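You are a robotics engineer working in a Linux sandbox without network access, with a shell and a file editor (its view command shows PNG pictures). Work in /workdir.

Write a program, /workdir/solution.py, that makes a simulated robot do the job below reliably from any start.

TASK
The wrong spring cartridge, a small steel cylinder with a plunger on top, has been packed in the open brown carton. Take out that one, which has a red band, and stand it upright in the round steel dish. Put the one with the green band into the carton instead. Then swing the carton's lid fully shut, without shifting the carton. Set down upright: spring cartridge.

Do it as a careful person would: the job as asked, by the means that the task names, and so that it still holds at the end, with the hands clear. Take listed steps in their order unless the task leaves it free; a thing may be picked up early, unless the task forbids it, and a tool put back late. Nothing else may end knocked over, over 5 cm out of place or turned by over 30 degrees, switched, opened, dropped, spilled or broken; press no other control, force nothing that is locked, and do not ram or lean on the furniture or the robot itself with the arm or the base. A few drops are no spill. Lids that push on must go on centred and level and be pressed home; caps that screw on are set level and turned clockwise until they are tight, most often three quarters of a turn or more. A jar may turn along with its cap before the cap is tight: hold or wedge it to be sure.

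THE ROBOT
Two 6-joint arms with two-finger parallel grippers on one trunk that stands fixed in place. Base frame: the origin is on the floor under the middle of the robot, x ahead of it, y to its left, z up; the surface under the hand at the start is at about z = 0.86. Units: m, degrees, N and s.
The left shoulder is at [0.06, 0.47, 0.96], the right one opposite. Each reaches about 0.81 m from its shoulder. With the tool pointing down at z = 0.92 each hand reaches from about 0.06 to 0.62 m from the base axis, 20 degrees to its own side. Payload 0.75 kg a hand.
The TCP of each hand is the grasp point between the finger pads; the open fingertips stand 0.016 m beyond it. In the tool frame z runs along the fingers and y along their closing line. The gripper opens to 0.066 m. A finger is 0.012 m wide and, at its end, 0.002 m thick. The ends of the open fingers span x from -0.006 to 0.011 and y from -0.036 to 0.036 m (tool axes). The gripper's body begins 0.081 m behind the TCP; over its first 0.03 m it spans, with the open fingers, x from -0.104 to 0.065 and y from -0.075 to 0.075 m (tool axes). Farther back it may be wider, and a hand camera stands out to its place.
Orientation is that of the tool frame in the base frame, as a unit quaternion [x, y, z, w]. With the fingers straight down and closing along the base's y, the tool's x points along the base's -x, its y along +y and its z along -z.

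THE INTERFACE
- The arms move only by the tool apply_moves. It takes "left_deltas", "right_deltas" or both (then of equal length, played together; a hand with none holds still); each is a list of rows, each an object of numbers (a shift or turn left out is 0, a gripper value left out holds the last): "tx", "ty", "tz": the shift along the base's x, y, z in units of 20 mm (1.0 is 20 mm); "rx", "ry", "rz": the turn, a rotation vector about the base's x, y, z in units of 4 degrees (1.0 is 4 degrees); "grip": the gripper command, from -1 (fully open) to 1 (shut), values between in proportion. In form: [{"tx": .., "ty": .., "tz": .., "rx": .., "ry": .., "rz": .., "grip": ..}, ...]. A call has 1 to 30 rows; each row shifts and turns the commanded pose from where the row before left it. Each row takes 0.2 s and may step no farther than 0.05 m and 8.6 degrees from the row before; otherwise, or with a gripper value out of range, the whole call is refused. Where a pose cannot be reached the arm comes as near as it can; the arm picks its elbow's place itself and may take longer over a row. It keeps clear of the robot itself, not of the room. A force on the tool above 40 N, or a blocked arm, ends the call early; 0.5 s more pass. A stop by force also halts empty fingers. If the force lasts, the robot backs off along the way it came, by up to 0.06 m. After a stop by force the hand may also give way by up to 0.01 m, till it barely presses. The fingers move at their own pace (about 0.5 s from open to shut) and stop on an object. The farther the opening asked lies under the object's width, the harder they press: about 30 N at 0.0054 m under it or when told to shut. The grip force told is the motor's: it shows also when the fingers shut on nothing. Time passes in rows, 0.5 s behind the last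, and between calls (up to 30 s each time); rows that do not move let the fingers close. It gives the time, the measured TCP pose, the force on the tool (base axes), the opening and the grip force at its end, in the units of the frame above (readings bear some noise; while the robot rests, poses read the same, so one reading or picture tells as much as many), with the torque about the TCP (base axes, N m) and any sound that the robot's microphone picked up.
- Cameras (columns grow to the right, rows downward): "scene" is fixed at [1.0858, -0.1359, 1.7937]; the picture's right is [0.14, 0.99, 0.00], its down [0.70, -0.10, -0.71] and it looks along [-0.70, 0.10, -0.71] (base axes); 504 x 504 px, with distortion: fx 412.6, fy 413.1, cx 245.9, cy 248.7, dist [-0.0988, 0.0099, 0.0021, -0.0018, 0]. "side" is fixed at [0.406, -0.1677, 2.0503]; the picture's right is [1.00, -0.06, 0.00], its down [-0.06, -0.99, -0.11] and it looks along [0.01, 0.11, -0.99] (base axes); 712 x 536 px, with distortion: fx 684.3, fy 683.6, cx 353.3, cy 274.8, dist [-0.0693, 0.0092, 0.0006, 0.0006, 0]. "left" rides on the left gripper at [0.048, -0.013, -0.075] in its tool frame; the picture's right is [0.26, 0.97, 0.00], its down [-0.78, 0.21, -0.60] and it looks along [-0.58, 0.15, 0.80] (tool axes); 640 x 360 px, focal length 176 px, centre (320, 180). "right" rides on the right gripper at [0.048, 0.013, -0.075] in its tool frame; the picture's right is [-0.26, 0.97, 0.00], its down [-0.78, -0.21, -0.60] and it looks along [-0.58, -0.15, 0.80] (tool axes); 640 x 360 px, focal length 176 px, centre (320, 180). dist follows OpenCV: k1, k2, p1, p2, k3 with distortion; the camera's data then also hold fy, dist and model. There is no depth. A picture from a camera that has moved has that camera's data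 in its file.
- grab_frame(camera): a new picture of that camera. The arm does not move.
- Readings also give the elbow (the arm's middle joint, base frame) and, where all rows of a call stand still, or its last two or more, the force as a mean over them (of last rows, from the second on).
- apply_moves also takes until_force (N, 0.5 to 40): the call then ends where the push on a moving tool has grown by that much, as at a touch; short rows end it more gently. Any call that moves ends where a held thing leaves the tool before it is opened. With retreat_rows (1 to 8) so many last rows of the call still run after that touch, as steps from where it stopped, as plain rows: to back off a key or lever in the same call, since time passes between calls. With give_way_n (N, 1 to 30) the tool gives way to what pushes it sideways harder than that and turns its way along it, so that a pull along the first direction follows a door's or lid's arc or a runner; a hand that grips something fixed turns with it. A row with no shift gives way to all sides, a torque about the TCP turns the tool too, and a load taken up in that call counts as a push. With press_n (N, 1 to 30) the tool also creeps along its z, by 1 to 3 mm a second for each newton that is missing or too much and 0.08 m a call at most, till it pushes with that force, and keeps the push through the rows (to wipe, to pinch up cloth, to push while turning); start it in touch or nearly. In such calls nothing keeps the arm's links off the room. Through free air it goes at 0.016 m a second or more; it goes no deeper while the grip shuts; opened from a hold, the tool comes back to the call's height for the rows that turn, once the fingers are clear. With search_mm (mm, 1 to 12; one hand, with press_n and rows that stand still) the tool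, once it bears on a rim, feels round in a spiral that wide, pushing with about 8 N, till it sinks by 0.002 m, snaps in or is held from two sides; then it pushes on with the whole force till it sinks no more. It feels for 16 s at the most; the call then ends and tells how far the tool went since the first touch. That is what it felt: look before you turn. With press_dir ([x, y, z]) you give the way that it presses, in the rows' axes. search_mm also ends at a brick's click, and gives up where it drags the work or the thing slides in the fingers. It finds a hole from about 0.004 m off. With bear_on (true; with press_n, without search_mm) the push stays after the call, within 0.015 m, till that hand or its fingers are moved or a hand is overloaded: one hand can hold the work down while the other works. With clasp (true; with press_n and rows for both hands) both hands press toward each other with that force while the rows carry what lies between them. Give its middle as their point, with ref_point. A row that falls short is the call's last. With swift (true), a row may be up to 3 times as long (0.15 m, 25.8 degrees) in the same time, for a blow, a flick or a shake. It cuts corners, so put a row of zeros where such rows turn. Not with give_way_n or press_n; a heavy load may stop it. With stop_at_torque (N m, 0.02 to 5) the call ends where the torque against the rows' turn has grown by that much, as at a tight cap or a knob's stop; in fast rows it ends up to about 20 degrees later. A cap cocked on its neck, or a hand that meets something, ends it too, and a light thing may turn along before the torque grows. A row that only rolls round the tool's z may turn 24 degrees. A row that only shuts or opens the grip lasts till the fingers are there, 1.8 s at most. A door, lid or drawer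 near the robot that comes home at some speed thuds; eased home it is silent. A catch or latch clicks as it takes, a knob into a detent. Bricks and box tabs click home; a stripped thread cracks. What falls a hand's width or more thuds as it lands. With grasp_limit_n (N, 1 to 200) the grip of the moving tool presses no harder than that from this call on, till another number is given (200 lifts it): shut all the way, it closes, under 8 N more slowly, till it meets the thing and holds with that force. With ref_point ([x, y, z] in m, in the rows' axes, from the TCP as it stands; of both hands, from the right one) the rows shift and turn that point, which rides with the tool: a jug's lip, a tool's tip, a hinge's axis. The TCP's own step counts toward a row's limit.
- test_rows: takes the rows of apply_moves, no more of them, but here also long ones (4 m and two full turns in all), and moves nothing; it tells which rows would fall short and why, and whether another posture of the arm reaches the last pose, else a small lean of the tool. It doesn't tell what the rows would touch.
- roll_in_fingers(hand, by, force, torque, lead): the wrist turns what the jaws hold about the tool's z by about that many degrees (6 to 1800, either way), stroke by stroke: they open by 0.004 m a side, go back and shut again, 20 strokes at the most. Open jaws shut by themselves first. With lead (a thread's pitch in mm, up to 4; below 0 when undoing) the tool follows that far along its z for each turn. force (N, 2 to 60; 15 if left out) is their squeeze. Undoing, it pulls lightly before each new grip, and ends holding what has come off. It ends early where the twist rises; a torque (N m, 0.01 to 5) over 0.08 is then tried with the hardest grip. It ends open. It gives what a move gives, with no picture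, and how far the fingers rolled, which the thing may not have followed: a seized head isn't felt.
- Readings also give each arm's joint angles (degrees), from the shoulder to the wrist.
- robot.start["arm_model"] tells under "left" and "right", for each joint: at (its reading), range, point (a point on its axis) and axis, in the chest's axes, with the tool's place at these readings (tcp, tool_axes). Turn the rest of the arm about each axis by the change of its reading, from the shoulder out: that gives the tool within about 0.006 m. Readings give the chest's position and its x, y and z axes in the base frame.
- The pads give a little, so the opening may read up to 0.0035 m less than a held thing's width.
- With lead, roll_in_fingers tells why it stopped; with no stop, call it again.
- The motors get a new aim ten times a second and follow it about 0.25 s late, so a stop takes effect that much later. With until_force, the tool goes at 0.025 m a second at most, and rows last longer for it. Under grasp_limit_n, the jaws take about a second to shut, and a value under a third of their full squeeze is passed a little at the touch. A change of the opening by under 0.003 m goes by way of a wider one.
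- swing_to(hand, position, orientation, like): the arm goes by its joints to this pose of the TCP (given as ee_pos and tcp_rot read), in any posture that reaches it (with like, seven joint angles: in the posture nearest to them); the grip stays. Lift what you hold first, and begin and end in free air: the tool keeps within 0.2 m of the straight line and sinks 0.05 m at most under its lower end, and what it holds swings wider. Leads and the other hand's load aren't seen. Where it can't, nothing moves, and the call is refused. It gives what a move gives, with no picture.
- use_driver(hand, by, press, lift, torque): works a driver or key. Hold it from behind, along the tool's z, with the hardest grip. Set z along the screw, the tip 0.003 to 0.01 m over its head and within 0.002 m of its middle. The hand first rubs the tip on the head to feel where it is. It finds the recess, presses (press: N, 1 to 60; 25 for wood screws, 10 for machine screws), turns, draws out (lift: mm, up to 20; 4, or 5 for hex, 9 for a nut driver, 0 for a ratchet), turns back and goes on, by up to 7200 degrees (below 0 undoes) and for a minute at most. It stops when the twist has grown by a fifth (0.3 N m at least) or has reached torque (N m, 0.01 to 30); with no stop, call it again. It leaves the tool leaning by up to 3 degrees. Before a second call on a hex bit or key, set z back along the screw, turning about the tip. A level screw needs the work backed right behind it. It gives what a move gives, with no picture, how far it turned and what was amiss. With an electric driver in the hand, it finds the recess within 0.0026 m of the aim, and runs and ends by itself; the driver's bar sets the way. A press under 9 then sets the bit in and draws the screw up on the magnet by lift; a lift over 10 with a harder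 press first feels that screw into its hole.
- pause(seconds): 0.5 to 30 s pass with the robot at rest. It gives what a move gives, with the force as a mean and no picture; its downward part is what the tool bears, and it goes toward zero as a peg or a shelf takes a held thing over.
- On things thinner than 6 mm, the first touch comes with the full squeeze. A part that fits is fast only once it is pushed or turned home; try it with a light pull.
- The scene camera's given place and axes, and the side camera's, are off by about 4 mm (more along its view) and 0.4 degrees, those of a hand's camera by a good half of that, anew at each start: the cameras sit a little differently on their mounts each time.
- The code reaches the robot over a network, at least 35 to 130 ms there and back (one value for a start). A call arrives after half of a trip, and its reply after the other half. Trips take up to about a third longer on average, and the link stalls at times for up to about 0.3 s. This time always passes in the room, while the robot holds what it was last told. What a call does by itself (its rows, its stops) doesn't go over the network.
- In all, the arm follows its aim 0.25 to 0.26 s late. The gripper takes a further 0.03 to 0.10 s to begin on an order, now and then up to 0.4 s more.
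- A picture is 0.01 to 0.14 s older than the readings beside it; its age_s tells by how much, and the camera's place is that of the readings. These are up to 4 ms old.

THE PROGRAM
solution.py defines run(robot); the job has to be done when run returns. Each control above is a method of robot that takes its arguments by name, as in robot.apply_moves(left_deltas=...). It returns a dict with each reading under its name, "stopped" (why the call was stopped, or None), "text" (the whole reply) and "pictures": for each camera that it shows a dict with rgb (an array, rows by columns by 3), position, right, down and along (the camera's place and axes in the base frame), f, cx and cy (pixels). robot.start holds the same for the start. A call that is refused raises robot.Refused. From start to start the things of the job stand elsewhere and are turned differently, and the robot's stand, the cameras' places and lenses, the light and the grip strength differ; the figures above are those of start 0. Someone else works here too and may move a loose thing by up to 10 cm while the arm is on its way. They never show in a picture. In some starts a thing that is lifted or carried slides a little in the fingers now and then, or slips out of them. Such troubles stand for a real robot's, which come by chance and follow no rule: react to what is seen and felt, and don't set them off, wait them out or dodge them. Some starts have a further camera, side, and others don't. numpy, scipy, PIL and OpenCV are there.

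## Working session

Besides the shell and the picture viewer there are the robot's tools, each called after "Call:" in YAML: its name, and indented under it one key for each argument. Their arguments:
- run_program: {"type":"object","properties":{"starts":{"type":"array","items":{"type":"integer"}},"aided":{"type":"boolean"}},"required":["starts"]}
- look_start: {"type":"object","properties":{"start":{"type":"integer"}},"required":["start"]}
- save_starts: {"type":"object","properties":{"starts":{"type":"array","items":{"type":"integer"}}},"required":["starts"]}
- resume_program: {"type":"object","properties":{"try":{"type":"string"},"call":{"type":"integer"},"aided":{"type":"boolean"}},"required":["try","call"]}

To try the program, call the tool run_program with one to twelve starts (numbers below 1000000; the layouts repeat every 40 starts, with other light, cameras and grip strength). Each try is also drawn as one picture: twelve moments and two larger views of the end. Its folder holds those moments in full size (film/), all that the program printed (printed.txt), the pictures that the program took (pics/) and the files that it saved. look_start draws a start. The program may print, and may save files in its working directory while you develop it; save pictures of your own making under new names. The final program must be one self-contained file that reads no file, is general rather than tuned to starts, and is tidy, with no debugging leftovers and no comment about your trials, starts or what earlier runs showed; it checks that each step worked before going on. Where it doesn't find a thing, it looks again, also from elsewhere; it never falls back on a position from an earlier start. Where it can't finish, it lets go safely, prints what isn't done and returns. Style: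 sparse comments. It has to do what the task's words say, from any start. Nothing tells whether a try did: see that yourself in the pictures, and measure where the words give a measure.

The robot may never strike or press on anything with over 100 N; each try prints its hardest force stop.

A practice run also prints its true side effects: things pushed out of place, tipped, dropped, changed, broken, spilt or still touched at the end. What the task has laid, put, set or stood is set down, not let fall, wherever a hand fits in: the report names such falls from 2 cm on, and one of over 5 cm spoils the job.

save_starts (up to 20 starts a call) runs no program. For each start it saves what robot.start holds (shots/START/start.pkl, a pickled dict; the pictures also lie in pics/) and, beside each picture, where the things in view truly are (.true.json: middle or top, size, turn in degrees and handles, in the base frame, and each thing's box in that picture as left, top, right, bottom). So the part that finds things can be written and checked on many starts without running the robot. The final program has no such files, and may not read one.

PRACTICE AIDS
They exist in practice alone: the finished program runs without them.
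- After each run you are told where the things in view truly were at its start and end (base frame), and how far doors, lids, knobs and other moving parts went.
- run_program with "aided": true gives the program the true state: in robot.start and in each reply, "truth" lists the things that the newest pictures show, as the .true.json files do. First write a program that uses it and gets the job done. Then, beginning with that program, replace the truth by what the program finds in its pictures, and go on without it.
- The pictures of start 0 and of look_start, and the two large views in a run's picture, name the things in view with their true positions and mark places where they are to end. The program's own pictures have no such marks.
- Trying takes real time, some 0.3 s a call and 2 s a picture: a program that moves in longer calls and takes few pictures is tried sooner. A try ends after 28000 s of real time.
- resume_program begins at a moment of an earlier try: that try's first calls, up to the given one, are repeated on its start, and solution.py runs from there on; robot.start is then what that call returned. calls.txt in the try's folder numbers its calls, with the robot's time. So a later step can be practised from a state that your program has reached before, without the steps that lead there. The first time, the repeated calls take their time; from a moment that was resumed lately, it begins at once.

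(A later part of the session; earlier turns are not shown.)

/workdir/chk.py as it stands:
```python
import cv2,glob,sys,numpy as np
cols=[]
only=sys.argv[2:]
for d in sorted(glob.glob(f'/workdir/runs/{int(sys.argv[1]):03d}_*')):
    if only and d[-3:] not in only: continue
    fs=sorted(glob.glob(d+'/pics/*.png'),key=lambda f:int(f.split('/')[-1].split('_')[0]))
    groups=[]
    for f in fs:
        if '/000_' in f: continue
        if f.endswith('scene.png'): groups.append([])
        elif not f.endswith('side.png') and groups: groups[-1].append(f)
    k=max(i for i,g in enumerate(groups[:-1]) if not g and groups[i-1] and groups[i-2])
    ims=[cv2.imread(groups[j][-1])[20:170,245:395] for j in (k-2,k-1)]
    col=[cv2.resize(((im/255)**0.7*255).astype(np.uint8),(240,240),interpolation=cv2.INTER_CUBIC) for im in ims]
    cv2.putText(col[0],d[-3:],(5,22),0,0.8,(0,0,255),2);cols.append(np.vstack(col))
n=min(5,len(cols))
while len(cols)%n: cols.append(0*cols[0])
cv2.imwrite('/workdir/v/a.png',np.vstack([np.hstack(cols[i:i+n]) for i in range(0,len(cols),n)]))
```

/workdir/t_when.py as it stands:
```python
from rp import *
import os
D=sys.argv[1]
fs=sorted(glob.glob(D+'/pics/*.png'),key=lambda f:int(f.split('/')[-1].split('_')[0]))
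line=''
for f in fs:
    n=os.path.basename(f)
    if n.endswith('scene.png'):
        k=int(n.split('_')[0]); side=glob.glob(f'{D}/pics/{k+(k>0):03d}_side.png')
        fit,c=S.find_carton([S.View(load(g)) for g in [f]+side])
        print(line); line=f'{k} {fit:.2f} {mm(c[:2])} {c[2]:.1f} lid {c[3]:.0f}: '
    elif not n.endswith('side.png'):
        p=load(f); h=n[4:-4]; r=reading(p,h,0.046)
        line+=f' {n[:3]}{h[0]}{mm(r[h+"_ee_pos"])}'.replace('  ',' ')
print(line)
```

View /workdir/v/a.png

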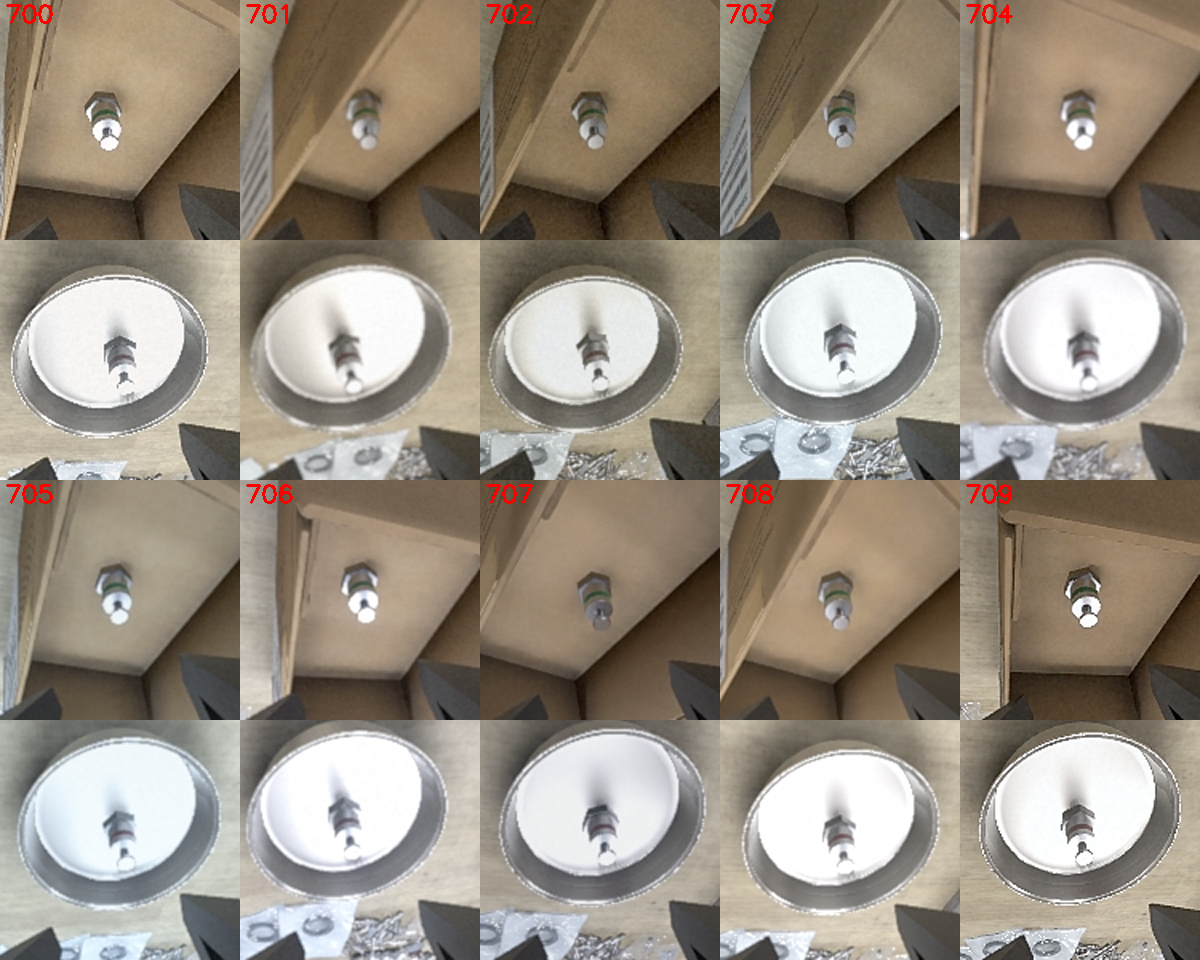

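Call:
run_program:
  starts: [710,711,712,713,714,715,716,717,718,719]

```text
start 710: the program ran to its end; ended at 298 s after 191 calls; force stops 0; side effects: none; picture: runs/059_start710/film.png
truly, at the start (base frame, m): spring cartridge middle [0.45, -0.099, 0.876], turned -90.0 degrees; dish top [0.459, -0.342, 0.874], turned 115.0 degrees; spring cartridge middle [0.251, -0.219, 0.873], turned 157.0 degrees; parts carton middle [0.45, -0.1, 0.916], turned 0.0 degrees; carton lid middle [0.45, 0.011, 1.054], turned to 110.1 degrees (shut 0.0, open 175.0); steel parts dish middle [0.459, -0.342, 0.881], turned 115.0 degrees; tare key middle [0.52, 0.396, 0.888], slid to -0.0 (shut 0.0, open 0.002); tester power switch middle [0.528, 0.57, 0.895], turned to -35.0 degrees (shut -35.0, open 35.0); sample key middle [0.52, 0.37, 0.888], slid to -0.0 (shut 0.0, open 0.002); cartridge plunger middle [0.251, -0.219, 0.892], slid to -0.0 (shut 0.0, open 0.009); gauge zero key middle [0.579, 0.235, 0.985], slid to -0.0 (shut 0.0, open 0.002); gauge spindle middle [0.589, 0.235, 0.998], slid to -0.0 (shut 0.0, open 0.03); counting scale middle [0.61, 0.42, 0.886], turned -90.0 degrees; lifting lever middle [0.579, 0.171, 1.044], turned to 0.0 degrees (shut 0.0, open 30.0); sensor tester middle [0.61, 0.62, 0.9], turned -90.0 degrees; bagged timing belt middle [0.62, -0.48, 0.865], turned 16.0 degrees
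truly, at the end (base frame, m): spring cartridge middle [0.458, -0.339, 0.887], turned -87.0 degrees; dish top [0.459, -0.342, 0.874], turned 115.0 degrees; parts carton middle [0.45, -0.1, 0.916], turned 0.0 degrees; carton lid middle [0.45, -0.101, 0.972], turned to -0.0 degrees (shut 0.0, open 175.0); cartridge plunger middle [0.458, -0.339, 0.906], slid to -0.0 (shut 0.0, open 0.009); steel parts dish middle [0.459, -0.342, 0.881], turned 115.0 degrees; tare key middle [0.52, 0.396, 0.888], slid to -0.0 (shut 0.0, open 0.002); tester power switch middle [0.528, 0.57, 0.895], turned to -35.0 degrees (shut -35.0, open 35.0); sample key middle [0.52, 0.37, 0.888], slid to -0.0 (shut 0.0, open 0.002); gauge zero key middle [0.579, 0.235, 0.985], slid to -0.0 (shut 0.0, open 0.002); gauge spindle middle [0.589, 0.235, 0.998], slid to -0.0 (shut 0.0, open 0.03); counting scale middle [0.61, 0.42, 0.886], turned -90.0 degrees; lifting lever middle [0.579, 0.171, 1.044], turned to 0.0 degrees (shut 0.0, open 30.0); sensor tester middle [0.61, 0.62, 0.9], turned -90.0 degrees; bagged timing belt middle [0.62, -0.48, 0.865], turned 16.0 degrees; bagged timing belt middle [0.616, -0.408, 0.867], turned -11.0 degrees
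truly, parts that move: carton lid turns from 0 (shut) to 175 (open) degrees: 110.1 at the start, -0 to 110.2 on the way, -0 at the end; tare key slides from 0 (shut) to 2 (open) mm: -0 at the start, -0 to -0 on the way, -0 at the end; tester power switch turns from -35 (shut) to 35 (open) degrees: -35 at the start, -35 to -35 on the way, -35 at the end; sample key slides from 0 (shut) to 2 (open) mm: -0 at the start, -0 to -0 on the way, -0 at the end; cartridge plunger slides from 0 (shut) to 9 (open) mm: -0 at the start, -0 to -0 on the way, -0 at the end; gauge zero key slides from 0 (shut) to 2 (open) mm: -0 at the start, -0 to -0 on the way, -0 at the end; gauge spindle slides from 0 (shut) to 30 (open) mm: -0 at the start, -0 to -0 on the way, -0 at the end; lifting lever turns from 0 (shut) to 30 (open) degrees: 0 at the start, 0 to 0 on the way, 0 at the end
Trying again: the cartridge slipped out of the fingers.
Trying again: stopped in row 1 (right hand): the held thing left the tool; the commanded pose is now the measured one.
Done.

start 711: the program ran to its end; ended at 251 s after 168 calls; force stops 0; side effects: none; picture: runs/059_start711/film.png
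truly, at the start (base frame, m): spring cartridge middle [0.45, -0.049, 0.876], turned -90.0 degrees; dish top [0.458, -0.261, 0.874], turned 17.0 degrees; spring cartridge middle [0.329, -0.248, 0.873], turned -11.0 degrees; parts carton middle [0.45, -0.05, 0.916], turned 0.0 degrees; carton lid middle [0.45, 0.061, 1.054], turned to 110.1 degrees (shut 0.0, open 175.0); cartridge plunger middle [0.329, -0.248, 0.892], slid to -0.0 (shut 0.0, open 0.009); tare key middle [0.52, 0.446, 0.888], slid to -0.0 (shut 0.0, open 0.002); sample key middle [0.52, 0.42, 0.888], slid to -0.0 (shut 0.0, open 0.002); gauge zero key middle [0.579, 0.285, 0.985], slid to -0.0 (shut 0.0, open 0.002); gauge spindle middle [0.589, 0.285, 0.998], slid to -0.0 (shut 0.0, open 0.03); tester power switch middle [0.528, 0.62, 0.895], turned to -35.0 degrees (shut -35.0, open 35.0); steel parts dish middle [0.458, -0.261, 0.881], turned 17.0 degrees; lifting lever middle [0.579, 0.221, 1.044], turned to 0.0 degrees (shut 0.0, open 30.0); counting scale middle [0.61, 0.47, 0.886], turned -90.0 degrees; carton tuck flap middle [0.45, 0.077, 1.128], turned to -4.0 degrees (shut -4.0, open 35.0); bagged timing belt middle [0.62, -0.43, 0.865], turned 16.0 degrees
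truly, at the end (base frame, m): spring cartridge middle [0.458, -0.26, 0.887], turned -94.0 degrees; dish top [0.458, -0.261, 0.874], turned 17.0 degrees; parts carton middle [0.45, -0.05, 0.916], turned 0.0 degrees; carton lid middle [0.45, -0.051, 0.972], turned to -0.0 degrees (shut 0.0, open 175.0); tare key middle [0.52, 0.446, 0.888], slid to -0.0 (shut 0.0, open 0.002); sample key middle [0.52, 0.42, 0.888], slid to -0.0 (shut 0.0, open 0.002); cartridge plunger middle [0.458, -0.26, 0.906], slid to -0.0 (shut 0.0, open 0.009); gauge zero key middle [0.579, 0.285, 0.985], slid to -0.0 (shut 0.0, open 0.002); tester power switch middle [0.528, 0.62, 0.895], turned to -35.0 degrees (shut -35.0, open 35.0); gauge spindle middle [0.589, 0.285, 0.998], slid to -0.0 (shut 0.0, open 0.03); steel parts dish middle [0.458, -0.261, 0.881], turned 17.0 degrees; lifting lever middle [0.579, 0.221, 1.044], turned to 0.0 degrees (shut 0.0, open 30.0); counting scale middle [0.61, 0.47, 0.886], turned -90.0 degrees; bagged timing belt middle [0.62, -0.43, 0.865], turned 16.0 degrees; bagged timing belt middle [0.616, -0.358, 0.867], turned -11.0 degrees; height gauge middle [0.615, 0.285, 0.967], turned -90.0 degrees
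truly, parts that move: carton lid turns from 0 (shut) to 175 (open) degrees: 110.1 at the start, -0 to 110.2 on the way, -0 at the end; cartridge plunger slides from 0 (shut) to 9 (open) mm: -0 at the start, -0 to -0 on the way, -0 at the end; tare key slides from 0 (shut) to 2 (open) mm: -0 at the start, -0 to -0 on the way, -0 at the end; sample key slides from 0 (shut) to 2 (open) mm: -0 at the start, -0 to -0 on the way, -0 at the end; gauge zero key slides from 0 (shut) to 2 (open) mm: -0 at the start, -0 to -0 on the way, -0 at the end; gauge spindle slides from 0 (shut) to 30 (open) mm: -0 at the start, -0 to -0 on the way, -0 at the end; tester power switch turns from -35 (shut) to 35 (open) degrees: -35 at the start, -35 to -35 on the way, -35 at the end; lifting lever turns from 0 (shut) to 30 (open) degrees: 0 at the start, 0 to 0 on the way, 0 at the end
Done.

start 712: the program ran to its end; ended at 624 s after 356 calls; force stops 0; side effects: spring cartridge tipped; carton was pushed out of place; spring cartridge was dropped, not set down; spring cartridge was let fall 21 cm into its place; picture: runs/059_start712/film.png
truly, at the start (base frame, m): spring cartridge middle [0.5, -0.049, 0.876], turned -90.0 degrees; dish top [0.489, -0.256, 0.874], turned -136.0 degrees; spring cartridge middle [0.339, -0.278, 0.873], turned -117.0 degrees; parts carton middle [0.5, -0.05, 0.916], turned 0.0 degrees; carton lid middle [0.5, 0.061, 1.054], turned to 110.1 degrees (shut 0.0, open 175.0); cartridge plunger middle [0.339, -0.278, 0.892], slid to -0.0 (shut 0.0, open 0.009); tare key middle [0.57, 0.446, 0.888], slid to -0.0 (shut 0.0, open 0.002); sample key middle [0.57, 0.42, 0.888], slid to -0.0 (shut 0.0, open 0.002); steel parts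 dish middle [0.489, -0.256, 0.881], turned -136.0 degrees; tester power switch middle [0.578, 0.62, 0.895], turned to -35.0 degrees (shut -35.0, open 35.0); gauge zero key middle [0.629, 0.285, 0.985], slid to -0.0 (shut 0.0, open 0.002); gauge spindle middle [0.639, 0.285, 0.998], slid to -0.0 (shut 0.0, open 0.03); lifting lever middle [0.629, 0.221, 1.044], turned to 0.0 degrees (shut 0.0, open 30.0); carton tuck flap middle [0.5, 0.077, 1.128], turned to -4.0 degrees (shut -4.0, open 35.0)
truly, at the end (base frame, m): spring cartridge middle [0.716, -0.046, 0.872], turned -168.0 degrees; dish top [0.487, -0.264, 0.874], turned -128.0 degrees; spring cartridge middle [0.35, -0.287, 0.873], turned -135.0 degrees; parts carton middle [0.357, -0.124, 0.916], turned 54.0 degrees; carton lid middle [0.221, -0.027, 0.982], turned to 175.0 degrees (shut 0.0, open 175.0); cartridge plunger middle [0.35, -0.287, 0.892], slid to -0.0 (shut 0.0, open 0.009); tare key middle [0.57, 0.446, 0.888], slid to -0.0 (shut 0.0, open 0.002); steel parts dish middle [0.487, -0.264, 0.881], turned -128.0 degrees; sample key middle [0.57, 0.42, 0.888], slid to -0.0 (shut 0.0, open 0.002); tester power switch middle [0.578, 0.62, 0.895], turned to -35.0 degrees (shut -35.0, open 35.0); gauge zero key middle [0.629, 0.285, 0.985], slid to -0.0 (shut 0.0, open 0.002); gauge spindle middle [0.639, 0.285, 0.998], slid to -0.0 (shut 0.0, open 0.03); lifting lever middle [0.629, 0.221, 1.044], turned to 0.0 degrees (shut 0.0, open 30.0)
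truly, parts that move: carton lid turns from 0 (shut) to 175 (open) degrees: 110.1 at the start, 110.1 to 175 on the way, 175 at the end; cartridge plunger slides from 0 (shut) to 9 (open) mm: -0 at the start, -0 to 0.1 on the way, -0 at the end; tare key slides from 0 (shut) to 2 (open) mm: -0 at the start, -0 to -0 on the way, -0 at the end; sample key slides from 0 (shut) to 2 (open) mm: -0 at the start, -0 to -0 on the way, -0 at the end; tester power switch turns from -35 (shut) to 35 (open) degrees: -35 at the start, -35 to -35 on the way, -35 at the end; gauge zero key slides from 0 (shut) to 2 (open) mm: -0 at the start, -0 to -0 on the way, -0 at the end; gauge spindle slides from 0 (shut) to 30 (open) mm: -0 at the start, -0 to -0 on the way, -0 at the end; lifting lever turns from 0 (shut) to 30 (open) degrees: 0 at the start, 0 to 0 on the way, 0 at the end
Trying again: the cartridge is out of sight.
Trying again: things are not where they were seen.
Giving up: the red cartridge can't be found.
Not done: red cartridge upright in the dish; green cartridge upright in the carton; lid shut.

start 713: the program ran to its end; ended at 281 s after 177 calls; force stops 0; side effects: none; picture: runs/059_start713/film.png
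truly, at the start (base frame, m): spring cartridge middle [0.45, -0.049, 0.876], turned -90.0 degrees; dish top [0.47, -0.25, 0.874], turned -90.0 degrees; spring cartridge middle [0.31, -0.314, 0.873], turned -33.0 degrees; parts carton middle [0.45, -0.05, 0.916], turned 0.0 degrees; carton lid middle [0.45, 0.061, 1.054], turned to 110.1 degrees (shut 0.0, open 175.0); cartridge plunger middle [0.31, -0.314, 0.892], slid to -0.0 (shut 0.0, open 0.009); sample key middle [0.52, 0.42, 0.888], slid to -0.0 (shut 0.0, open 0.002); gauge zero key middle [0.579, 0.285, 0.985], slid to -0.0 (shut 0.0, open 0.002); gauge spindle middle [0.589, 0.285, 0.998], slid to -0.0 (shut 0.0, open 0.03); tester power switch middle [0.528, 0.62, 0.895], turned to -35.0 degrees (shut -35.0, open 35.0); lifting lever middle [0.579, 0.221, 1.044], turned to 0.0 degrees (shut 0.0, open 30.0); steel parts dish middle [0.47, -0.25, 0.881], turned -90.0 degrees; counting scale middle [0.61, 0.47, 0.886], turned -90.0 degrees; carton tuck flap middle [0.45, 0.077, 1.128], turned to -4.0 degrees (shut -4.0, open 35.0); bagged timing belt middle [0.62, -0.43, 0.865], turned 16.0 degrees; height gauge middle [0.615, 0.285, 0.967], turned -90.0 degrees
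truly, at the end (base frame, m): spring cartridge middle [0.468, -0.248, 0.887], turned -92.0 degrees; dish top [0.47, -0.25, 0.874], turned -90.0 degrees; parts carton middle [0.45, -0.05, 0.916], turned 0.0 degrees; carton lid middle [0.45, -0.051, 0.972], turned to -0.0 degrees (shut 0.0, open 175.0); sample key middle [0.52, 0.42, 0.888], slid to -0.0 (shut 0.0, open 0.002); cartridge plunger middle [0.468, -0.248, 0.906], slid to -0.0 (shut 0.0, open 0.009); gauge zero key middle [0.579, 0.285, 0.985], slid to -0.0 (shut 0.0, open 0.002); tester power switch middle [0.528, 0.62, 0.895], turned to -35.0 degrees (shut -35.0, open 35.0); gauge spindle middle [0.589, 0.285, 0.998], slid to -0.0 (shut 0.0, open 0.03); lifting lever middle [0.579, 0.221, 1.044], turned to 0.0 degrees (shut 0.0, open 30.0); steel parts dish middle [0.47, -0.25, 0.881], turned -90.0 degrees; counting scale middle [0.61, 0.47, 0.886], turned -90.0 degrees; bagged timing belt middle [0.62, -0.43, 0.865], turned 16.0 degrees; height gauge middle [0.615, 0.285, 0.967], turned -90.0 degrees; bagged timing belt middle [0.616, -0.358, 0.867], turned -11.0 degrees; sensor tester middle [0.61, 0.67, 0.9], turned -90.0 degrees
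truly, parts that move: carton lid turns from 0 (shut) to 175 (open) degrees: 110.1 at the start, -0 to 110.2 on the way, -0 at the end; cartridge plunger slides from 0 (shut) to 9 (open) mm: -0 at the start, -0 to -0 on the way, -0 at the end; sample key slides from 0 (shut) to 2 (open) mm: -0 at the start, -0 to -0 on the way, -0 at the end; gauge zero key slides from 0 (shut) to 2 (open) mm: -0 at the start, -0 to -0 on the way, -0 at the end; gauge spindle slides from 0 (shut) to 30 (open) mm: -0 at the start, -0 to -0 on the way, -0 at the end; tester power switch turns from -35 (shut) to 35 (open) degrees: -35 at the start, -35 to -35 on the way, -35 at the end; lifting lever turns from 0 (shut) to 30 (open) degrees: 0 at the start, 0 to 0 on the way, 0 at the end; carton tuck flap turns from -4 (shut) to 35 (open) degrees: -4 at the start, -4 to 0.8 on the way, -0.6 at the end
Done.

start 714: the program ran to its end; ended at 255 s after 174 calls; force stops 0; side effects: none; picture: runs/059_start714/film.png
truly, at the start (base frame, m): spring cartridge middle [0.45, -0.049, 0.876], turned -90.0 degrees; dish top [0.47, -0.25, 0.874], turned -90.0 degrees; spring cartridge middle [0.342, -0.29, 0.873], turned 103.0 degrees; parts carton middle [0.45, -0.05, 0.916], turned 0.0 degrees; carton lid middle [0.45, 0.061, 1.054], turned to 110.1 degrees (shut 0.0, open 175.0); cartridge plunger middle [0.342, -0.29, 0.892], slid to -0.0 (shut 0.0, open 0.009); tare key middle [0.52, 0.446, 0.888], slid to -0.0 (shut 0.0, open 0.002); sample key middle [0.52, 0.42, 0.888], slid to -0.0 (shut 0.0, open 0.002); tester power switch middle [0.528, 0.62, 0.895], turned to -35.0 degrees (shut -35.0, open 35.0); gauge zero key middle [0.579, 0.285, 0.985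], slid to -0.0 (shut 0.0, open 0.002); gauge spindle middle [0.589, 0.285, 0.998], slid to -0.0 (shut 0.0, open 0.03); lifting lever middle [0.579, 0.221, 1.044], turned to 0.0 degrees (shut 0.0, open 30.0); steel parts dish middle [0.47, -0.25, 0.881], turned -90.0 degrees; counting scale middle [0.61, 0.47, 0.886], turned -90.0 degrees; carton tuck flap middle [0.45, 0.077, 1.128], turned to -4.0 degrees (shut -4.0, open 35.0); bagged timing belt middle [0.62, -0.43, 0.865], turned 16.0 degrees
truly, at the end (base frame, m): spring cartridge middle [0.468, -0.248, 0.887], turned -92.0 degrees; dish top [0.47, -0.25, 0.874], turned -90.0 degrees; parts carton middle [0.45, -0.05, 0.916], turned 0.0 degrees; carton lid middle [0.45, -0.051, 0.972], turned to -0.0 degrees (shut 0.0, open 175.0); tare key middle [0.52, 0.446, 0.888], slid to -0.0 (shut 0.0, open 0.002); sample key middle [0.52, 0.42, 0.888], slid to -0.0 (shut 0.0, open 0.002); cartridge plunger middle [0.468, -0.248, 0.906], slid to -0.0 (shut 0.0, open 0.009); tester power switch middle [0.528, 0.62, 0.895], turned to -35.0 degrees (shut -35.0, open 35.0); gauge zero key middle [0.579, 0.285, 0.985], slid to -0.0 (shut 0.0, open 0.002); gauge spindle middle [0.589, 0.285, 0.998], slid to -0.0 (shut 0.0, open 0.03); lifting lever middle [0.579, 0.221, 1.044], turned to 0.0 degrees (shut 0.0, open 30.0); steel parts dish middle [0.47, -0.25, 0.881], turned -90.0 degrees; counting scale middle [0.61, 0.47, 0.886], turned -90.0 degrees; bagged timing belt middle [0.62, -0.43, 0.865], turned 16.0 degrees; height gauge middle [0.615, 0.285, 0.967], turned -90.0 degrees; bagged timing belt middle [0.616, -0.358, 0.867], turned -11.0 degrees
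truly, parts that move: carton lid turns from 0 (shut) to 175 (open) degrees: 110.1 at the start, -0 to 110.2 on the way, -0 at the end; cartridge plunger slides from 0 (shut) to 9 (open) mm: -0 at the start, -0 to -0 on the way, -0 at the end; tare key slides from 0 (shut) to 2 (open) mm: -0 at the start, -0 to -0 on the way, -0 at the end; sample key slides from 0 (shut) to 2 (open) mm: -0 at the start, -0 to -0 on the way, -0 at the end; tester power switch turns from -35 (shut) to 35 (open) degrees: -35 at the start, -35 to -35 on the way, -35 at the end; gauge zero key slides from 0 (shut) to 2 (open) mm: -0 at the start, -0 to -0 on the way, -0 at the end; gauge spindle slides from 0 (shut) to 30 (open) mm: -0 at the start, -0 to -0 on the way, -0 at the end; lifting lever turns from 0 (shut) to 30 (open) degrees: 0 at the start, 0 to 0 on the way, 0 at the end
Trying again: the cartridge is out of sight.
Done.

start 715: the program ran to its end; ended at 291 s after 192 calls; force stops 0; side effects: none; picture: runs/059_start715/film.png
truly, at the start (base frame, m): spring cartridge middle [0.5, -0.049, 0.876], turned -90.0 degrees; dish top [0.416, -0.318, 0.874], turned -173.0 degrees; spring cartridge middle [0.361, -0.201, 0.873], turned 73.0 degrees; parts carton middle [0.5, -0.05, 0.916], turned 0.0 degrees; carton lid middle [0.5, 0.061, 1.054], turned to 110.1 degrees (shut 0.0, open 175.0); steel parts dish middle [0.416, -0.318, 0.881], turned -173.0 degrees; tare key middle [0.57, 0.446, 0.888], slid to -0.0 (shut 0.0, open 0.002); sample key middle [0.57, 0.42, 0.888], slid to -0.0 (shut 0.0, open 0.002); cartridge plunger middle [0.361, -0.201, 0.892], slid to -0.0 (shut 0.0, open 0.009); tester power switch middle [0.578, 0.62,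 0.895], turned to -35.0 degrees (shut -35.0, open 35.0); gauge zero key middle [0.629, 0.285, 0.985], slid to -0.0 (shut 0.0, open 0.002); gauge spindle middle [0.639, 0.285, 0.998], slid to -0.0 (shut 0.0, open 0.03); lifting lever middle [0.629, 0.221, 1.044], turned to 0.0 degrees (shut 0.0, open 30.0); carton tuck flap middle [0.5, 0.077, 1.128], turned to -4.0 degrees (shut -4.0, open 35.0)
truly, at the end (base frame, m): spring cartridge middle [0.413, -0.314, 0.887], turned -88.0 degrees; dish top [0.416, -0.318, 0.874], turned -173.0 degrees; parts carton middle [0.501, -0.049, 0.916], turned 0.0 degrees; carton lid middle [0.501, -0.05, 0.972], turned to -0.0 degrees (shut 0.0, open 175.0); cartridge plunger middle [0.413, -0.314, 0.906], slid to -0.0 (shut 0.0, open 0.009); steel parts dish middle [0.416, -0.318, 0.881], turned -173.0 degrees; tare key middle [0.57, 0.446, 0.888], slid to -0.0 (shut 0.0, open 0.002); sample key middle [0.57, 0.42, 0.888], slid to -0.0 (shut 0.0, open 0.002); tester power switch middle [0.578, 0.62, 0.895], turned to -35.0 degrees (shut -35.0, open 35.0); gauge zero key middle [0.629, 0.285, 0.985], slid to -0.0 (shut 0.0, open 0.002); gauge spindle middle [0.639, 0.285, 0.998], slid to -0.0 (shut 0.0, open 0.03); lifting lever middle [0.629, 0.221, 1.044], turned to 0.0 degrees (shut 0.0, open 30.0); counting scale middle [0.66, 0.47, 0.886], turned -90.0 degrees
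truly, parts that move: carton lid turns from 0 (shut) to 175 (open) degrees: 110.1 at the start, -0 to 110.3 on the way, -0 at the end; tare key slides from 0 (shut) to 2 (open) mm: -0 at the start, -0 to -0 on the way, -0 at the end; sample key slides from 0 (shut) to 2 (open) mm: -0 at the start, -0 to -0 on the way, -0 at the end; cartridge plunger slides from 0 (shut) to 9 (open) mm: -0 at the start, -0 to -0 on the way, -0 at the end; tester power switch turns from -35 (shut) to 35 (open) degrees: -35 at the start, -35 to -35 on the way, -35 at the end; gauge zero key slides from 0 (shut) to 2 (open) mm: -0 at the start, -0 to -0 on the way, -0 at the end; gauge spindle slides from 0 (shut) to 30 (open) mm: -0 at the start, -0 to -0 on the way, -0 at the end; lifting lever turns from 0 (shut) to 30 (open) degrees: 0 at the start, 0 to 0 on the way, 0 at the end
Done.

start 716: the program ran to its end; ended at 250 s after 166 calls; force stops 0; side effects: none; picture: runs/059_start716/film.png
truly, at the start (base frame, m): spring cartridge middle [0.5, -0.049, 0.876], turned -90.0 degrees; dish top [0.459, -0.359, 0.874], turned -108.0 degrees; spring cartridge middle [0.345, -0.212, 0.873], turned 136.0 degrees; parts carton middle [0.5, -0.05, 0.916], turned 0.0 degrees; carton lid middle [0.5, 0.061, 1.054], turned to 110.1 degrees (shut 0.0, open 175.0); steel parts dish middle [0.459, -0.359, 0.881], turned -108.0 degrees; cartridge plunger middle [0.345, -0.212, 0.892], slid to -0.0 (shut 0.0, open 0.009); tare key middle [0.57, 0.446, 0.888], slid to -0.0 (shut 0.0, open 0.002); sample key middle [0.57, 0.42, 0.888], slid to -0.0 (shut 0.0, open 0.002); tester power switch middle [0.578, 0.62, 0.895], turned to -35.0 degrees (shut -35.0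, open 35.0); gauge zero key middle [0.629, 0.285, 0.985], slid to -0.0 (shut 0.0, open 0.002); gauge spindle middle [0.639, 0.285, 0.998], slid to -0.0 (shut 0.0, open 0.03); lifting lever middle [0.629, 0.221, 1.044], turned to 0.0 degrees (shut 0.0, open 30.0); carton tuck flap middle [0.5, 0.077, 1.128], turned to -4.0 degrees (shut -4.0, open 35.0)
truly, at the end (base frame, m): spring cartridge middle [0.461, -0.358, 0.887], turned -90.0 degrees; dish top [0.459, -0.359, 0.874], turned -108.0 degrees; parts carton middle [0.5, -0.05, 0.916], turned 0.0 degrees; carton lid middle [0.5, -0.051, 0.972], turned to -0.0 degrees (shut 0.0, open 175.0); cartridge plunger middle [0.461, -0.358, 0.906], slid to -0.0 (shut 0.0, open 0.009); steel parts dish middle [0.459, -0.359, 0.881], turned -108.0 degrees; tare key middle [0.57, 0.446, 0.888], slid to -0.0 (shut 0.0, open 0.002); sample key middle [0.57, 0.42, 0.888], slid to -0.0 (shut 0.0, open 0.002); tester power switch middle [0.578, 0.62, 0.895], turned to -35.0 degrees (shut -35.0, open 35.0); gauge zero key middle [0.629, 0.285, 0.985], slid to -0.0 (shut 0.0, open 0.002); gauge spindle middle [0.639, 0.285, 0.998], slid to -0.0 (shut 0.0, open 0.03); lifting lever middle [0.629, 0.221, 1.044], turned to 0.0 degrees (shut 0.0, open 30.0)
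truly, parts that move: carton lid turns from 0 (shut) to 175 (open) degrees: 110.1 at the start, -0 to 110.2 on the way, -0 at the end; cartridge plunger slides from 0 (shut) to 9 (open) mm: -0 at the start, -0 to -0 on the way, -0 at the end; tare key slides from 0 (shut) to 2 (open) mm: -0 at the start, -0 to -0 on the way, -0 at the end; sample key slides from 0 (shut) to 2 (open) mm: -0 at the start, -0 to -0 on the way, -0 at the end; tester power switch turns from -35 (shut) to 35 (open) degrees: -35 at the start, -35 to -35 on the way, -35 at the end; gauge zero key slides from 0 (shut) to 2 (open) mm: -0 at the start, -0 to -0 on the way, -0 at the end; gauge spindle slides from 0 (shut) to 30 (open) mm: -0 at the start, -0 to -0 on the way, -0 at the end; lifting lever turns from 0 (shut) to 30 (open) degrees: 0 at the start, 0 to 0 on the way, 0 at the end
Done.

start 717: the program ran to its end; ended at 250 s after 161 calls; force stops 0; side effects: none; picture: runs/059_start717/film.png
truly, at the start (base frame, m): spring cartridge middle [0.45, -0.049, 0.876], turned -90.0 degrees; dish top [0.427, -0.342, 0.874], turned -115.0 degrees; spring cartridge middle [0.311, -0.19, 0.873], turned 84.0 degrees; parts carton middle [0.45, -0.05, 0.916], turned 0.0 degrees; carton lid middle [0.45, 0.061, 1.054], turned to 110.1 degrees (shut 0.0, open 175.0); steel parts dish middle [0.427, -0.342, 0.881], turned -115.0 degrees; tare key middle [0.52, 0.446, 0.888], slid to -0.0 (shut 0.0, open 0.002); sample key middle [0.52, 0.42, 0.888], slid to -0.0 (shut 0.0, open 0.002); gauge zero key middle [0.579, 0.285, 0.985], slid to -0.0 (shut 0.0, open 0.002); gauge spindle middle [0.589, 0.285, 0.998], slid to -0.0 (shut 0.0, open 0.03); tester power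 switch middle [0.528, 0.62, 0.895], turned to -35.0 degrees (shut -35.0, open 35.0); cartridge plunger middle [0.311, -0.19, 0.892], slid to -0.0 (shut 0.0, open 0.009); lifting lever middle [0.579, 0.221, 1.044], turned to 0.0 degrees (shut 0.0, open 30.0); counting scale middle [0.61, 0.47, 0.886], turned -90.0 degrees; carton tuck flap middle [0.45, 0.077, 1.128], turned to -4.0 degrees (shut -4.0, open 35.0); bagged timing belt middle [0.62, -0.43, 0.865], turned 16.0 degrees
truly, at the end (base frame, m): spring cartridge middle [0.427, -0.341, 0.887], turned -89.0 degrees; dish top [0.427, -0.342, 0.874], turned -115.0 degrees; parts carton middle [0.45, -0.05, 0.916], turned 0.0 degrees; carton lid middle [0.45, -0.051, 0.972], turned to -0.0 degrees (shut 0.0, open 175.0); cartridge plunger middle [0.427, -0.341, 0.906], slid to -0.0 (shut 0.0, open 0.009); steel parts dish middle [0.427, -0.342, 0.881], turned -115.0 degrees; tare key middle [0.52, 0.446, 0.888], slid to -0.0 (shut 0.0, open 0.002); sample key middle [0.52, 0.42, 0.888], slid to -0.0 (shut 0.0, open 0.002); gauge zero key middle [0.579, 0.285, 0.985], slid to -0.0 (shut 0.0, open 0.002); gauge spindle middle [0.589, 0.285, 0.998], slid to -0.0 (shut 0.0, open 0.03); tester power switch middle [0.528, 0.62, 0.895], turned to -35.0 degrees (shut -35.0, open 35.0); lifting lever middle [0.579, 0.221, 1.044], turned to 0.0 degrees (shut 0.0, open 30.0); counting scale middle [0.61, 0.47, 0.886], turned -90.0 degrees; bagged timing belt middle [0.62, -0.43, 0.865], turned 16.0 degrees; height gauge middle [0.615, 0.285, 0.967], turned -90.0 degrees; bagged timing belt middle [0.616, -0.358, 0.867], turned -11.0 degrees
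truly, parts that move: carton lid turns from 0 (shut) to 175 (open) degrees: 110.1 at the start, -0 to 110.2 on the way, -0 at the end; tare key slides from 0 (shut) to 2 (open) mm: -0 at the start, -0 to -0 on the way, -0 at the end; sample key slides from 0 (shut) to 2 (open) mm: -0 at the start, -0 to -0 on the way, -0 at the end; gauge zero key slides from 0 (shut) to 2 (open) mm: -0 at the start, -0 to -0 on the way, -0 at the end; gauge spindle slides from 0 (shut) to 30 (open) mm: -0 at the start, -0 to -0 on the way, -0 at the end; tester power switch turns from -35 (shut) to 35 (open) degrees: -35 at the start, -35 to -35 on the way, -35 at the end; cartridge plunger slides from 0 (shut) to 9 (open) mm: -0 at the start, -0 to -0 on the way, -0 at the end; lifting lever turns from 0 (shut) to 30 (open) degrees: 0 at the start, 0 to 0 on the way, 0 at the end
Done.

start 718: the program ran to its end; ended at 251 s after 161 calls; force stops 0; side effects: none; picture: runs/059_start718/film.png
truly, at the start (base frame, m): spring cartridge middle [0.45, -0.049, 0.876], turned -90.0 degrees; dish top [0.411, -0.292, 0.874], turned -58.0 degrees; spring cartridge middle [0.275, -0.193, 0.873], turned 174.0 degrees; parts carton middle [0.45, -0.05, 0.916], turned 0.0 degrees; carton lid middle [0.45, 0.061, 1.054], turned to 110.1 degrees (shut 0.0, open 175.0); tare key middle [0.52, 0.446, 0.888], slid to -0.0 (shut 0.0, open 0.002); sample key middle [0.52, 0.42, 0.888], slid to -0.0 (shut 0.0, open 0.002); steel parts dish middle [0.411, -0.292, 0.881], turned -58.0 degrees; gauge zero key middle [0.579, 0.285, 0.985], slid to -0.0 (shut 0.0, open 0.002); gauge spindle middle [0.589, 0.285, 0.998], slid to -0.0 (shut 0.0, open 0.03); tester power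 switch middle [0.528, 0.62, 0.895], turned to -35.0 degrees (shut -35.0, open 35.0); cartridge plunger middle [0.275, -0.193, 0.892], slid to -0.0 (shut 0.0, open 0.009); lifting lever middle [0.579, 0.221, 1.044], turned to 0.0 degrees (shut 0.0, open 30.0); counting scale middle [0.61, 0.47, 0.886], turned -90.0 degrees; carton tuck flap middle [0.45, 0.077, 1.128], turned to -4.0 degrees (shut -4.0, open 35.0); bagged timing belt middle [0.62, -0.43, 0.865], turned 16.0 degrees
truly, at the end (base frame, m): spring cartridge middle [0.411, -0.292, 0.887], turned -96.0 degrees; dish top [0.411, -0.292, 0.874], turned -58.0 degrees; parts carton middle [0.45, -0.05, 0.916], turned 0.0 degrees; carton lid middle [0.45, -0.051, 0.972], turned to -0.0 degrees (shut 0.0, open 175.0); cartridge plunger middle [0.411, -0.292, 0.906], slid to -0.0 (shut 0.0, open 0.009); steel parts dish middle [0.411, -0.292, 0.881], turned -58.0 degrees; tare key middle [0.52, 0.446, 0.888], slid to -0.0 (shut 0.0, open 0.002); sample key middle [0.52, 0.42, 0.888], slid to -0.0 (shut 0.0, open 0.002); gauge zero key middle [0.579, 0.285, 0.985], slid to -0.0 (shut 0.0, open 0.002); gauge spindle middle [0.589, 0.285, 0.998], slid to -0.0 (shut 0.0, open 0.03); tester power switch middle [0.528, 0.62, 0.895], turned to -35.0 degrees (shut -35.0, open 35.0); lifting lever middle [0.579, 0.221, 1.044], turned to 0.0 degrees (shut 0.0, open 30.0); counting scale middle [0.61, 0.47, 0.886], turned -90.0 degrees; bagged timing belt middle [0.62, -0.43, 0.865], turned 16.0 degrees; bagged timing belt middle [0.616, -0.358, 0.867], turned -11.0 degrees; height gauge middle [0.615, 0.285, 0.967], turned -90.0 degrees
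truly, parts that move: carton lid turns from 0 (shut) to 175 (open) degrees: 110.1 at the start, -0 to 110.2 on the way, -0 at the end; tare key slides from 0 (shut) to 2 (open) mm: -0 at the start, -0 to -0 on the way, -0 at the end; sample key slides from 0 (shut) to 2 (open) mm: -0 at the start, -0 to -0 on the way, -0 at the end; gauge zero key slides from 0 (shut) to 2 (open) mm: -0 at the start, -0 to -0 on the way, -0 at the end; gauge spindle slides from 0 (shut) to 30 (open) mm: -0 at the start, -0 to -0 on the way, -0 at the end; tester power switch turns from -35 (shut) to 35 (open) degrees: -35 at the start, -35 to -35 on the way, -35 at the end; cartridge plunger slides from 0 (shut) to 9 (open) mm: -0 at the start, -0 to 0.2 on the way, -0 at the end; lifting lever turns from 0 (shut) to 30 (open) degrees: 0 at the start, 0 to 0 on the way, 0 at the end
Done.

start 719: the program ran to its end; ended at 264 s after 181 calls; force stops 0; side effects: none; picture: runs/059_start719/film.png
truly, at the start (base frame, m): spring cartridge middle [0.45, -0.099, 0.876], turned -90.0 degrees; dish top [0.433, -0.328, 0.874], turned 104.0 degrees; spring cartridge middle [0.291, -0.376, 0.873], turned 77.0 degrees; parts carton middle [0.45, -0.1, 0.916], turned 0.0 degrees; carton lid middle [0.45, 0.011, 1.054], turned to 110.1 degrees (shut 0.0, open 175.0); cartridge plunger middle [0.291, -0.376, 0.892], slid to -0.0 (shut 0.0, open 0.009); steel parts dish middle [0.433, -0.328, 0.881], turned 104.0 degrees; tare key middle [0.52, 0.396, 0.888], slid to -0.0 (shut 0.0, open 0.002); tester power switch middle [0.528, 0.57, 0.895], turned to -35.0 degrees (shut -35.0, open 35.0); sample key middle [0.52, 0.37, 0.888], slid to -0.0 (shut 0.0,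 open 0.002); gauge spindle middle [0.589, 0.235, 0.998], slid to -0.0 (shut 0.0, open 0.03); counting scale middle [0.61, 0.42, 0.886], turned -90.0 degrees; lifting lever middle [0.579, 0.171, 1.044], turned to 0.0 degrees (shut 0.0, open 30.0); sensor tester middle [0.61, 0.62, 0.9], turned -90.0 degrees; bagged timing belt middle [0.62, -0.48, 0.865], turned 16.0 degrees; bagged timing belt middle [0.616, -0.408, 0.867], turned -11.0 degrees
truly, at the end (base frame, m): spring cartridge middle [0.434, -0.326, 0.887], turned -86.0 degrees; dish top [0.433, -0.328, 0.874], turned 104.0 degrees; parts carton middle [0.45, -0.1, 0.916], turned 0.0 degrees; carton lid middle [0.45, -0.101, 0.972], turned to -0.0 degrees (shut 0.0, open 175.0); cartridge plunger middle [0.434, -0.326, 0.906], slid to -0.0 (shut 0.0, open 0.009); steel parts dish middle [0.433, -0.328, 0.881], turned 104.0 degrees; tare key middle [0.52, 0.396, 0.888], slid to -0.0 (shut 0.0, open 0.002); tester power switch middle [0.528, 0.57, 0.895], turned to -35.0 degrees (shut -35.0, open 35.0); sample key middle [0.52, 0.37, 0.888], slid to -0.0 (shut 0.0, open 0.002); gauge spindle middle [0.589, 0.235, 0.998], slid to -0.0 (shut 0.0, open 0.03); counting scale middle [0.61, 0.42, 0.886], turned -90.0 degrees; lifting lever middle [0.579, 0.171, 1.044], turned to 0.0 degrees (shut 0.0, open 30.0); sensor tester middle [0.61, 0.62, 0.9], turned -90.0 degrees; bagged timing belt middle [0.62, -0.48, 0.865], turned 16.0 degrees; bagged timing belt middle [0.616, -0.408, 0.867], turned -11.0 degrees
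truly, parts that move: carton lid turns from 0 (shut) to 175 (open) degrees: 110.1 at the start, -0 to 110.2 on the way, -0 at the end; cartridge plunger slides from 0 (shut) to 9 (open) mm: -0 at the start, -0 to -0 on the way, -0 at the end; tare key slides from 0 (shut) to 2 (open) mm: -0 at the start, -0 to -0 on the way, -0 at the end; tester power switch turns from -35 (shut) to 35 (open) degrees: -35 at the start, -35 to -35 on the way, -35 at the end; sample key slides from 0 (shut) to 2 (open) mm: -0 at the start, -0 to -0 on the way, -0 at the end; gauge spindle slides from 0 (shut) to 30 (open) mm: -0 at the start, -0 to -0 on the way, -0 at the end; lifting lever turns from 0 (shut) to 30 (open) degrees: 0 at the start, 0 to 0 on the way, 0 at the end; carton tuck flap turns from -4 (shut) to 35 (open) degrees: -4 at the start, -4 to 0.8 on the way, -0.6 at the end
Trying again: the cartridge is out of sight.
Done.
```

```bash
cd /workdir && python chk.py 59 710 711 713 714 715 716 717 718 719; python t_when.py runs/059_start712 | cut -c1-420 | head -8; sed -n 28,75p runs/059_start712/calls.txt | awk '{printf "%s:%s%s ", $1,$2,substr($4,1,1)}'
```

```text
0 0.73 [497 -41] 0.1 lid 108:  000l[ 302 468 1159] 000r[ 300 -471 1158]
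1 0.71 [496 -41] 0.1 lid 106:  006r[ 438 -100 1024] 009r[ 266 -321 1020] 012r[ 442 -115 1024] 018r[ 492 -61 1021] 021r[488 -55 981] 026r[499 -49 938]
35 0.74 [496 -42] 0.1 lid 110:  039r[ 440 -111 1020] 047r[ 561 -90 1021] 053r[563 -79 989] 062r[564 -82 948] 066r[558 -91 908] 086r[ 485 -249 1055] 089r[ 489 -262 1007] 092r[ 489 -262 967] 094r[ 489 -262 939]
108 0.74 [497 -42] 0.1 lid 110:  111r[ 413 -302 1039] 114r[ 267 -322 1017] 117r[ 453 -223 987] 123r[ 528 -366 986] 129r[ 539 -347 1009] 134r[ 437 -103 1026] 137r[ 395 -124 1039] 141r[ 392 -81 1015] 144r[ 501 -126 1026] 147r[ 508 -62 1020] 152r[ 234 -93 1018] 155r[ 223 -234 1021] 158r[ 204 -365 1020] 160r[ 187 -467 1022] 166r[418 -38 983] 175r[ 432 -77 1028] 180r[452 -61 976] 184r[465 -47 938]
193 0.73 [497 -41] 0.2 lid 108:  197r[ 417 -105 1046] 199r[ 269 -324 1017] 203r[ 413 -289 1035] 205r[457 -63 976] 213r[491 -75 967] 219r[ 381 -127 1039] 223r[467 -79 974] 228r[ 393 -81 1019] 231r[ 501 -127 1023] 235r[ 509 -61 1019] 241r[ 235 -92 1017] 244r[ 223 -235 1021] 247r[ 206 -365 1020] 249r[ 189 -468 1021] 252r[439 -59 972] 259r[ 365 -220 1018] 262r[ 350 -348 1018] 265r[ 482 -267 987] 271r[ 345 -465 1019]
273 0.72 [ 405 -119] 36.6 lid 110:  277r[ 296 -243 972] 284r[443 -54 964] 292r[ 222 -122 979] 297r[ 467 -238 982] 305r[494 -94 975] 306r[494 -94 975] 312r[ 495 -314 985]
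319 0.68 [ 316 -109] 48.2 lid 156:  324r[ 352 -314 973] 329r[422 -84 989] 338r[ 317 -217 1019] 342r[ 152 -229 1024] 343r[ 152 -229 1025] 346r[ 264 -103 1025]
28:48.4g 29:48.5g 30:54.5a 31:54.6g 32:68.2a 33:73.1a 34:74.1a 35:75.1a 36:76.3a 37:76.4g 38:79.1a 39:80.1a 40:81.5a 41:82.9a 42:83.0g 43:84.9a 44:85.9a 45:87.0a 46:88.4a 47:89.5a 48:90.7a 49:90.8g 50:92.7a 51:93.9a 52:95.1a 53:95.1g 54:97.4a 55:99.1a 56:100.3a 57:101.5a 58:102.7a 59:103.9a 60:105.0a 61:106.2a 62:107.4a 63:108.6a 64:109.9a 65:111.1a 66:112.3a 67:114.7a 68:115.9a 69:116.0g 70:117.5a 71:119.0a 72:119.1g 73:120.8a 74:120.9g 75:122.3a 
```

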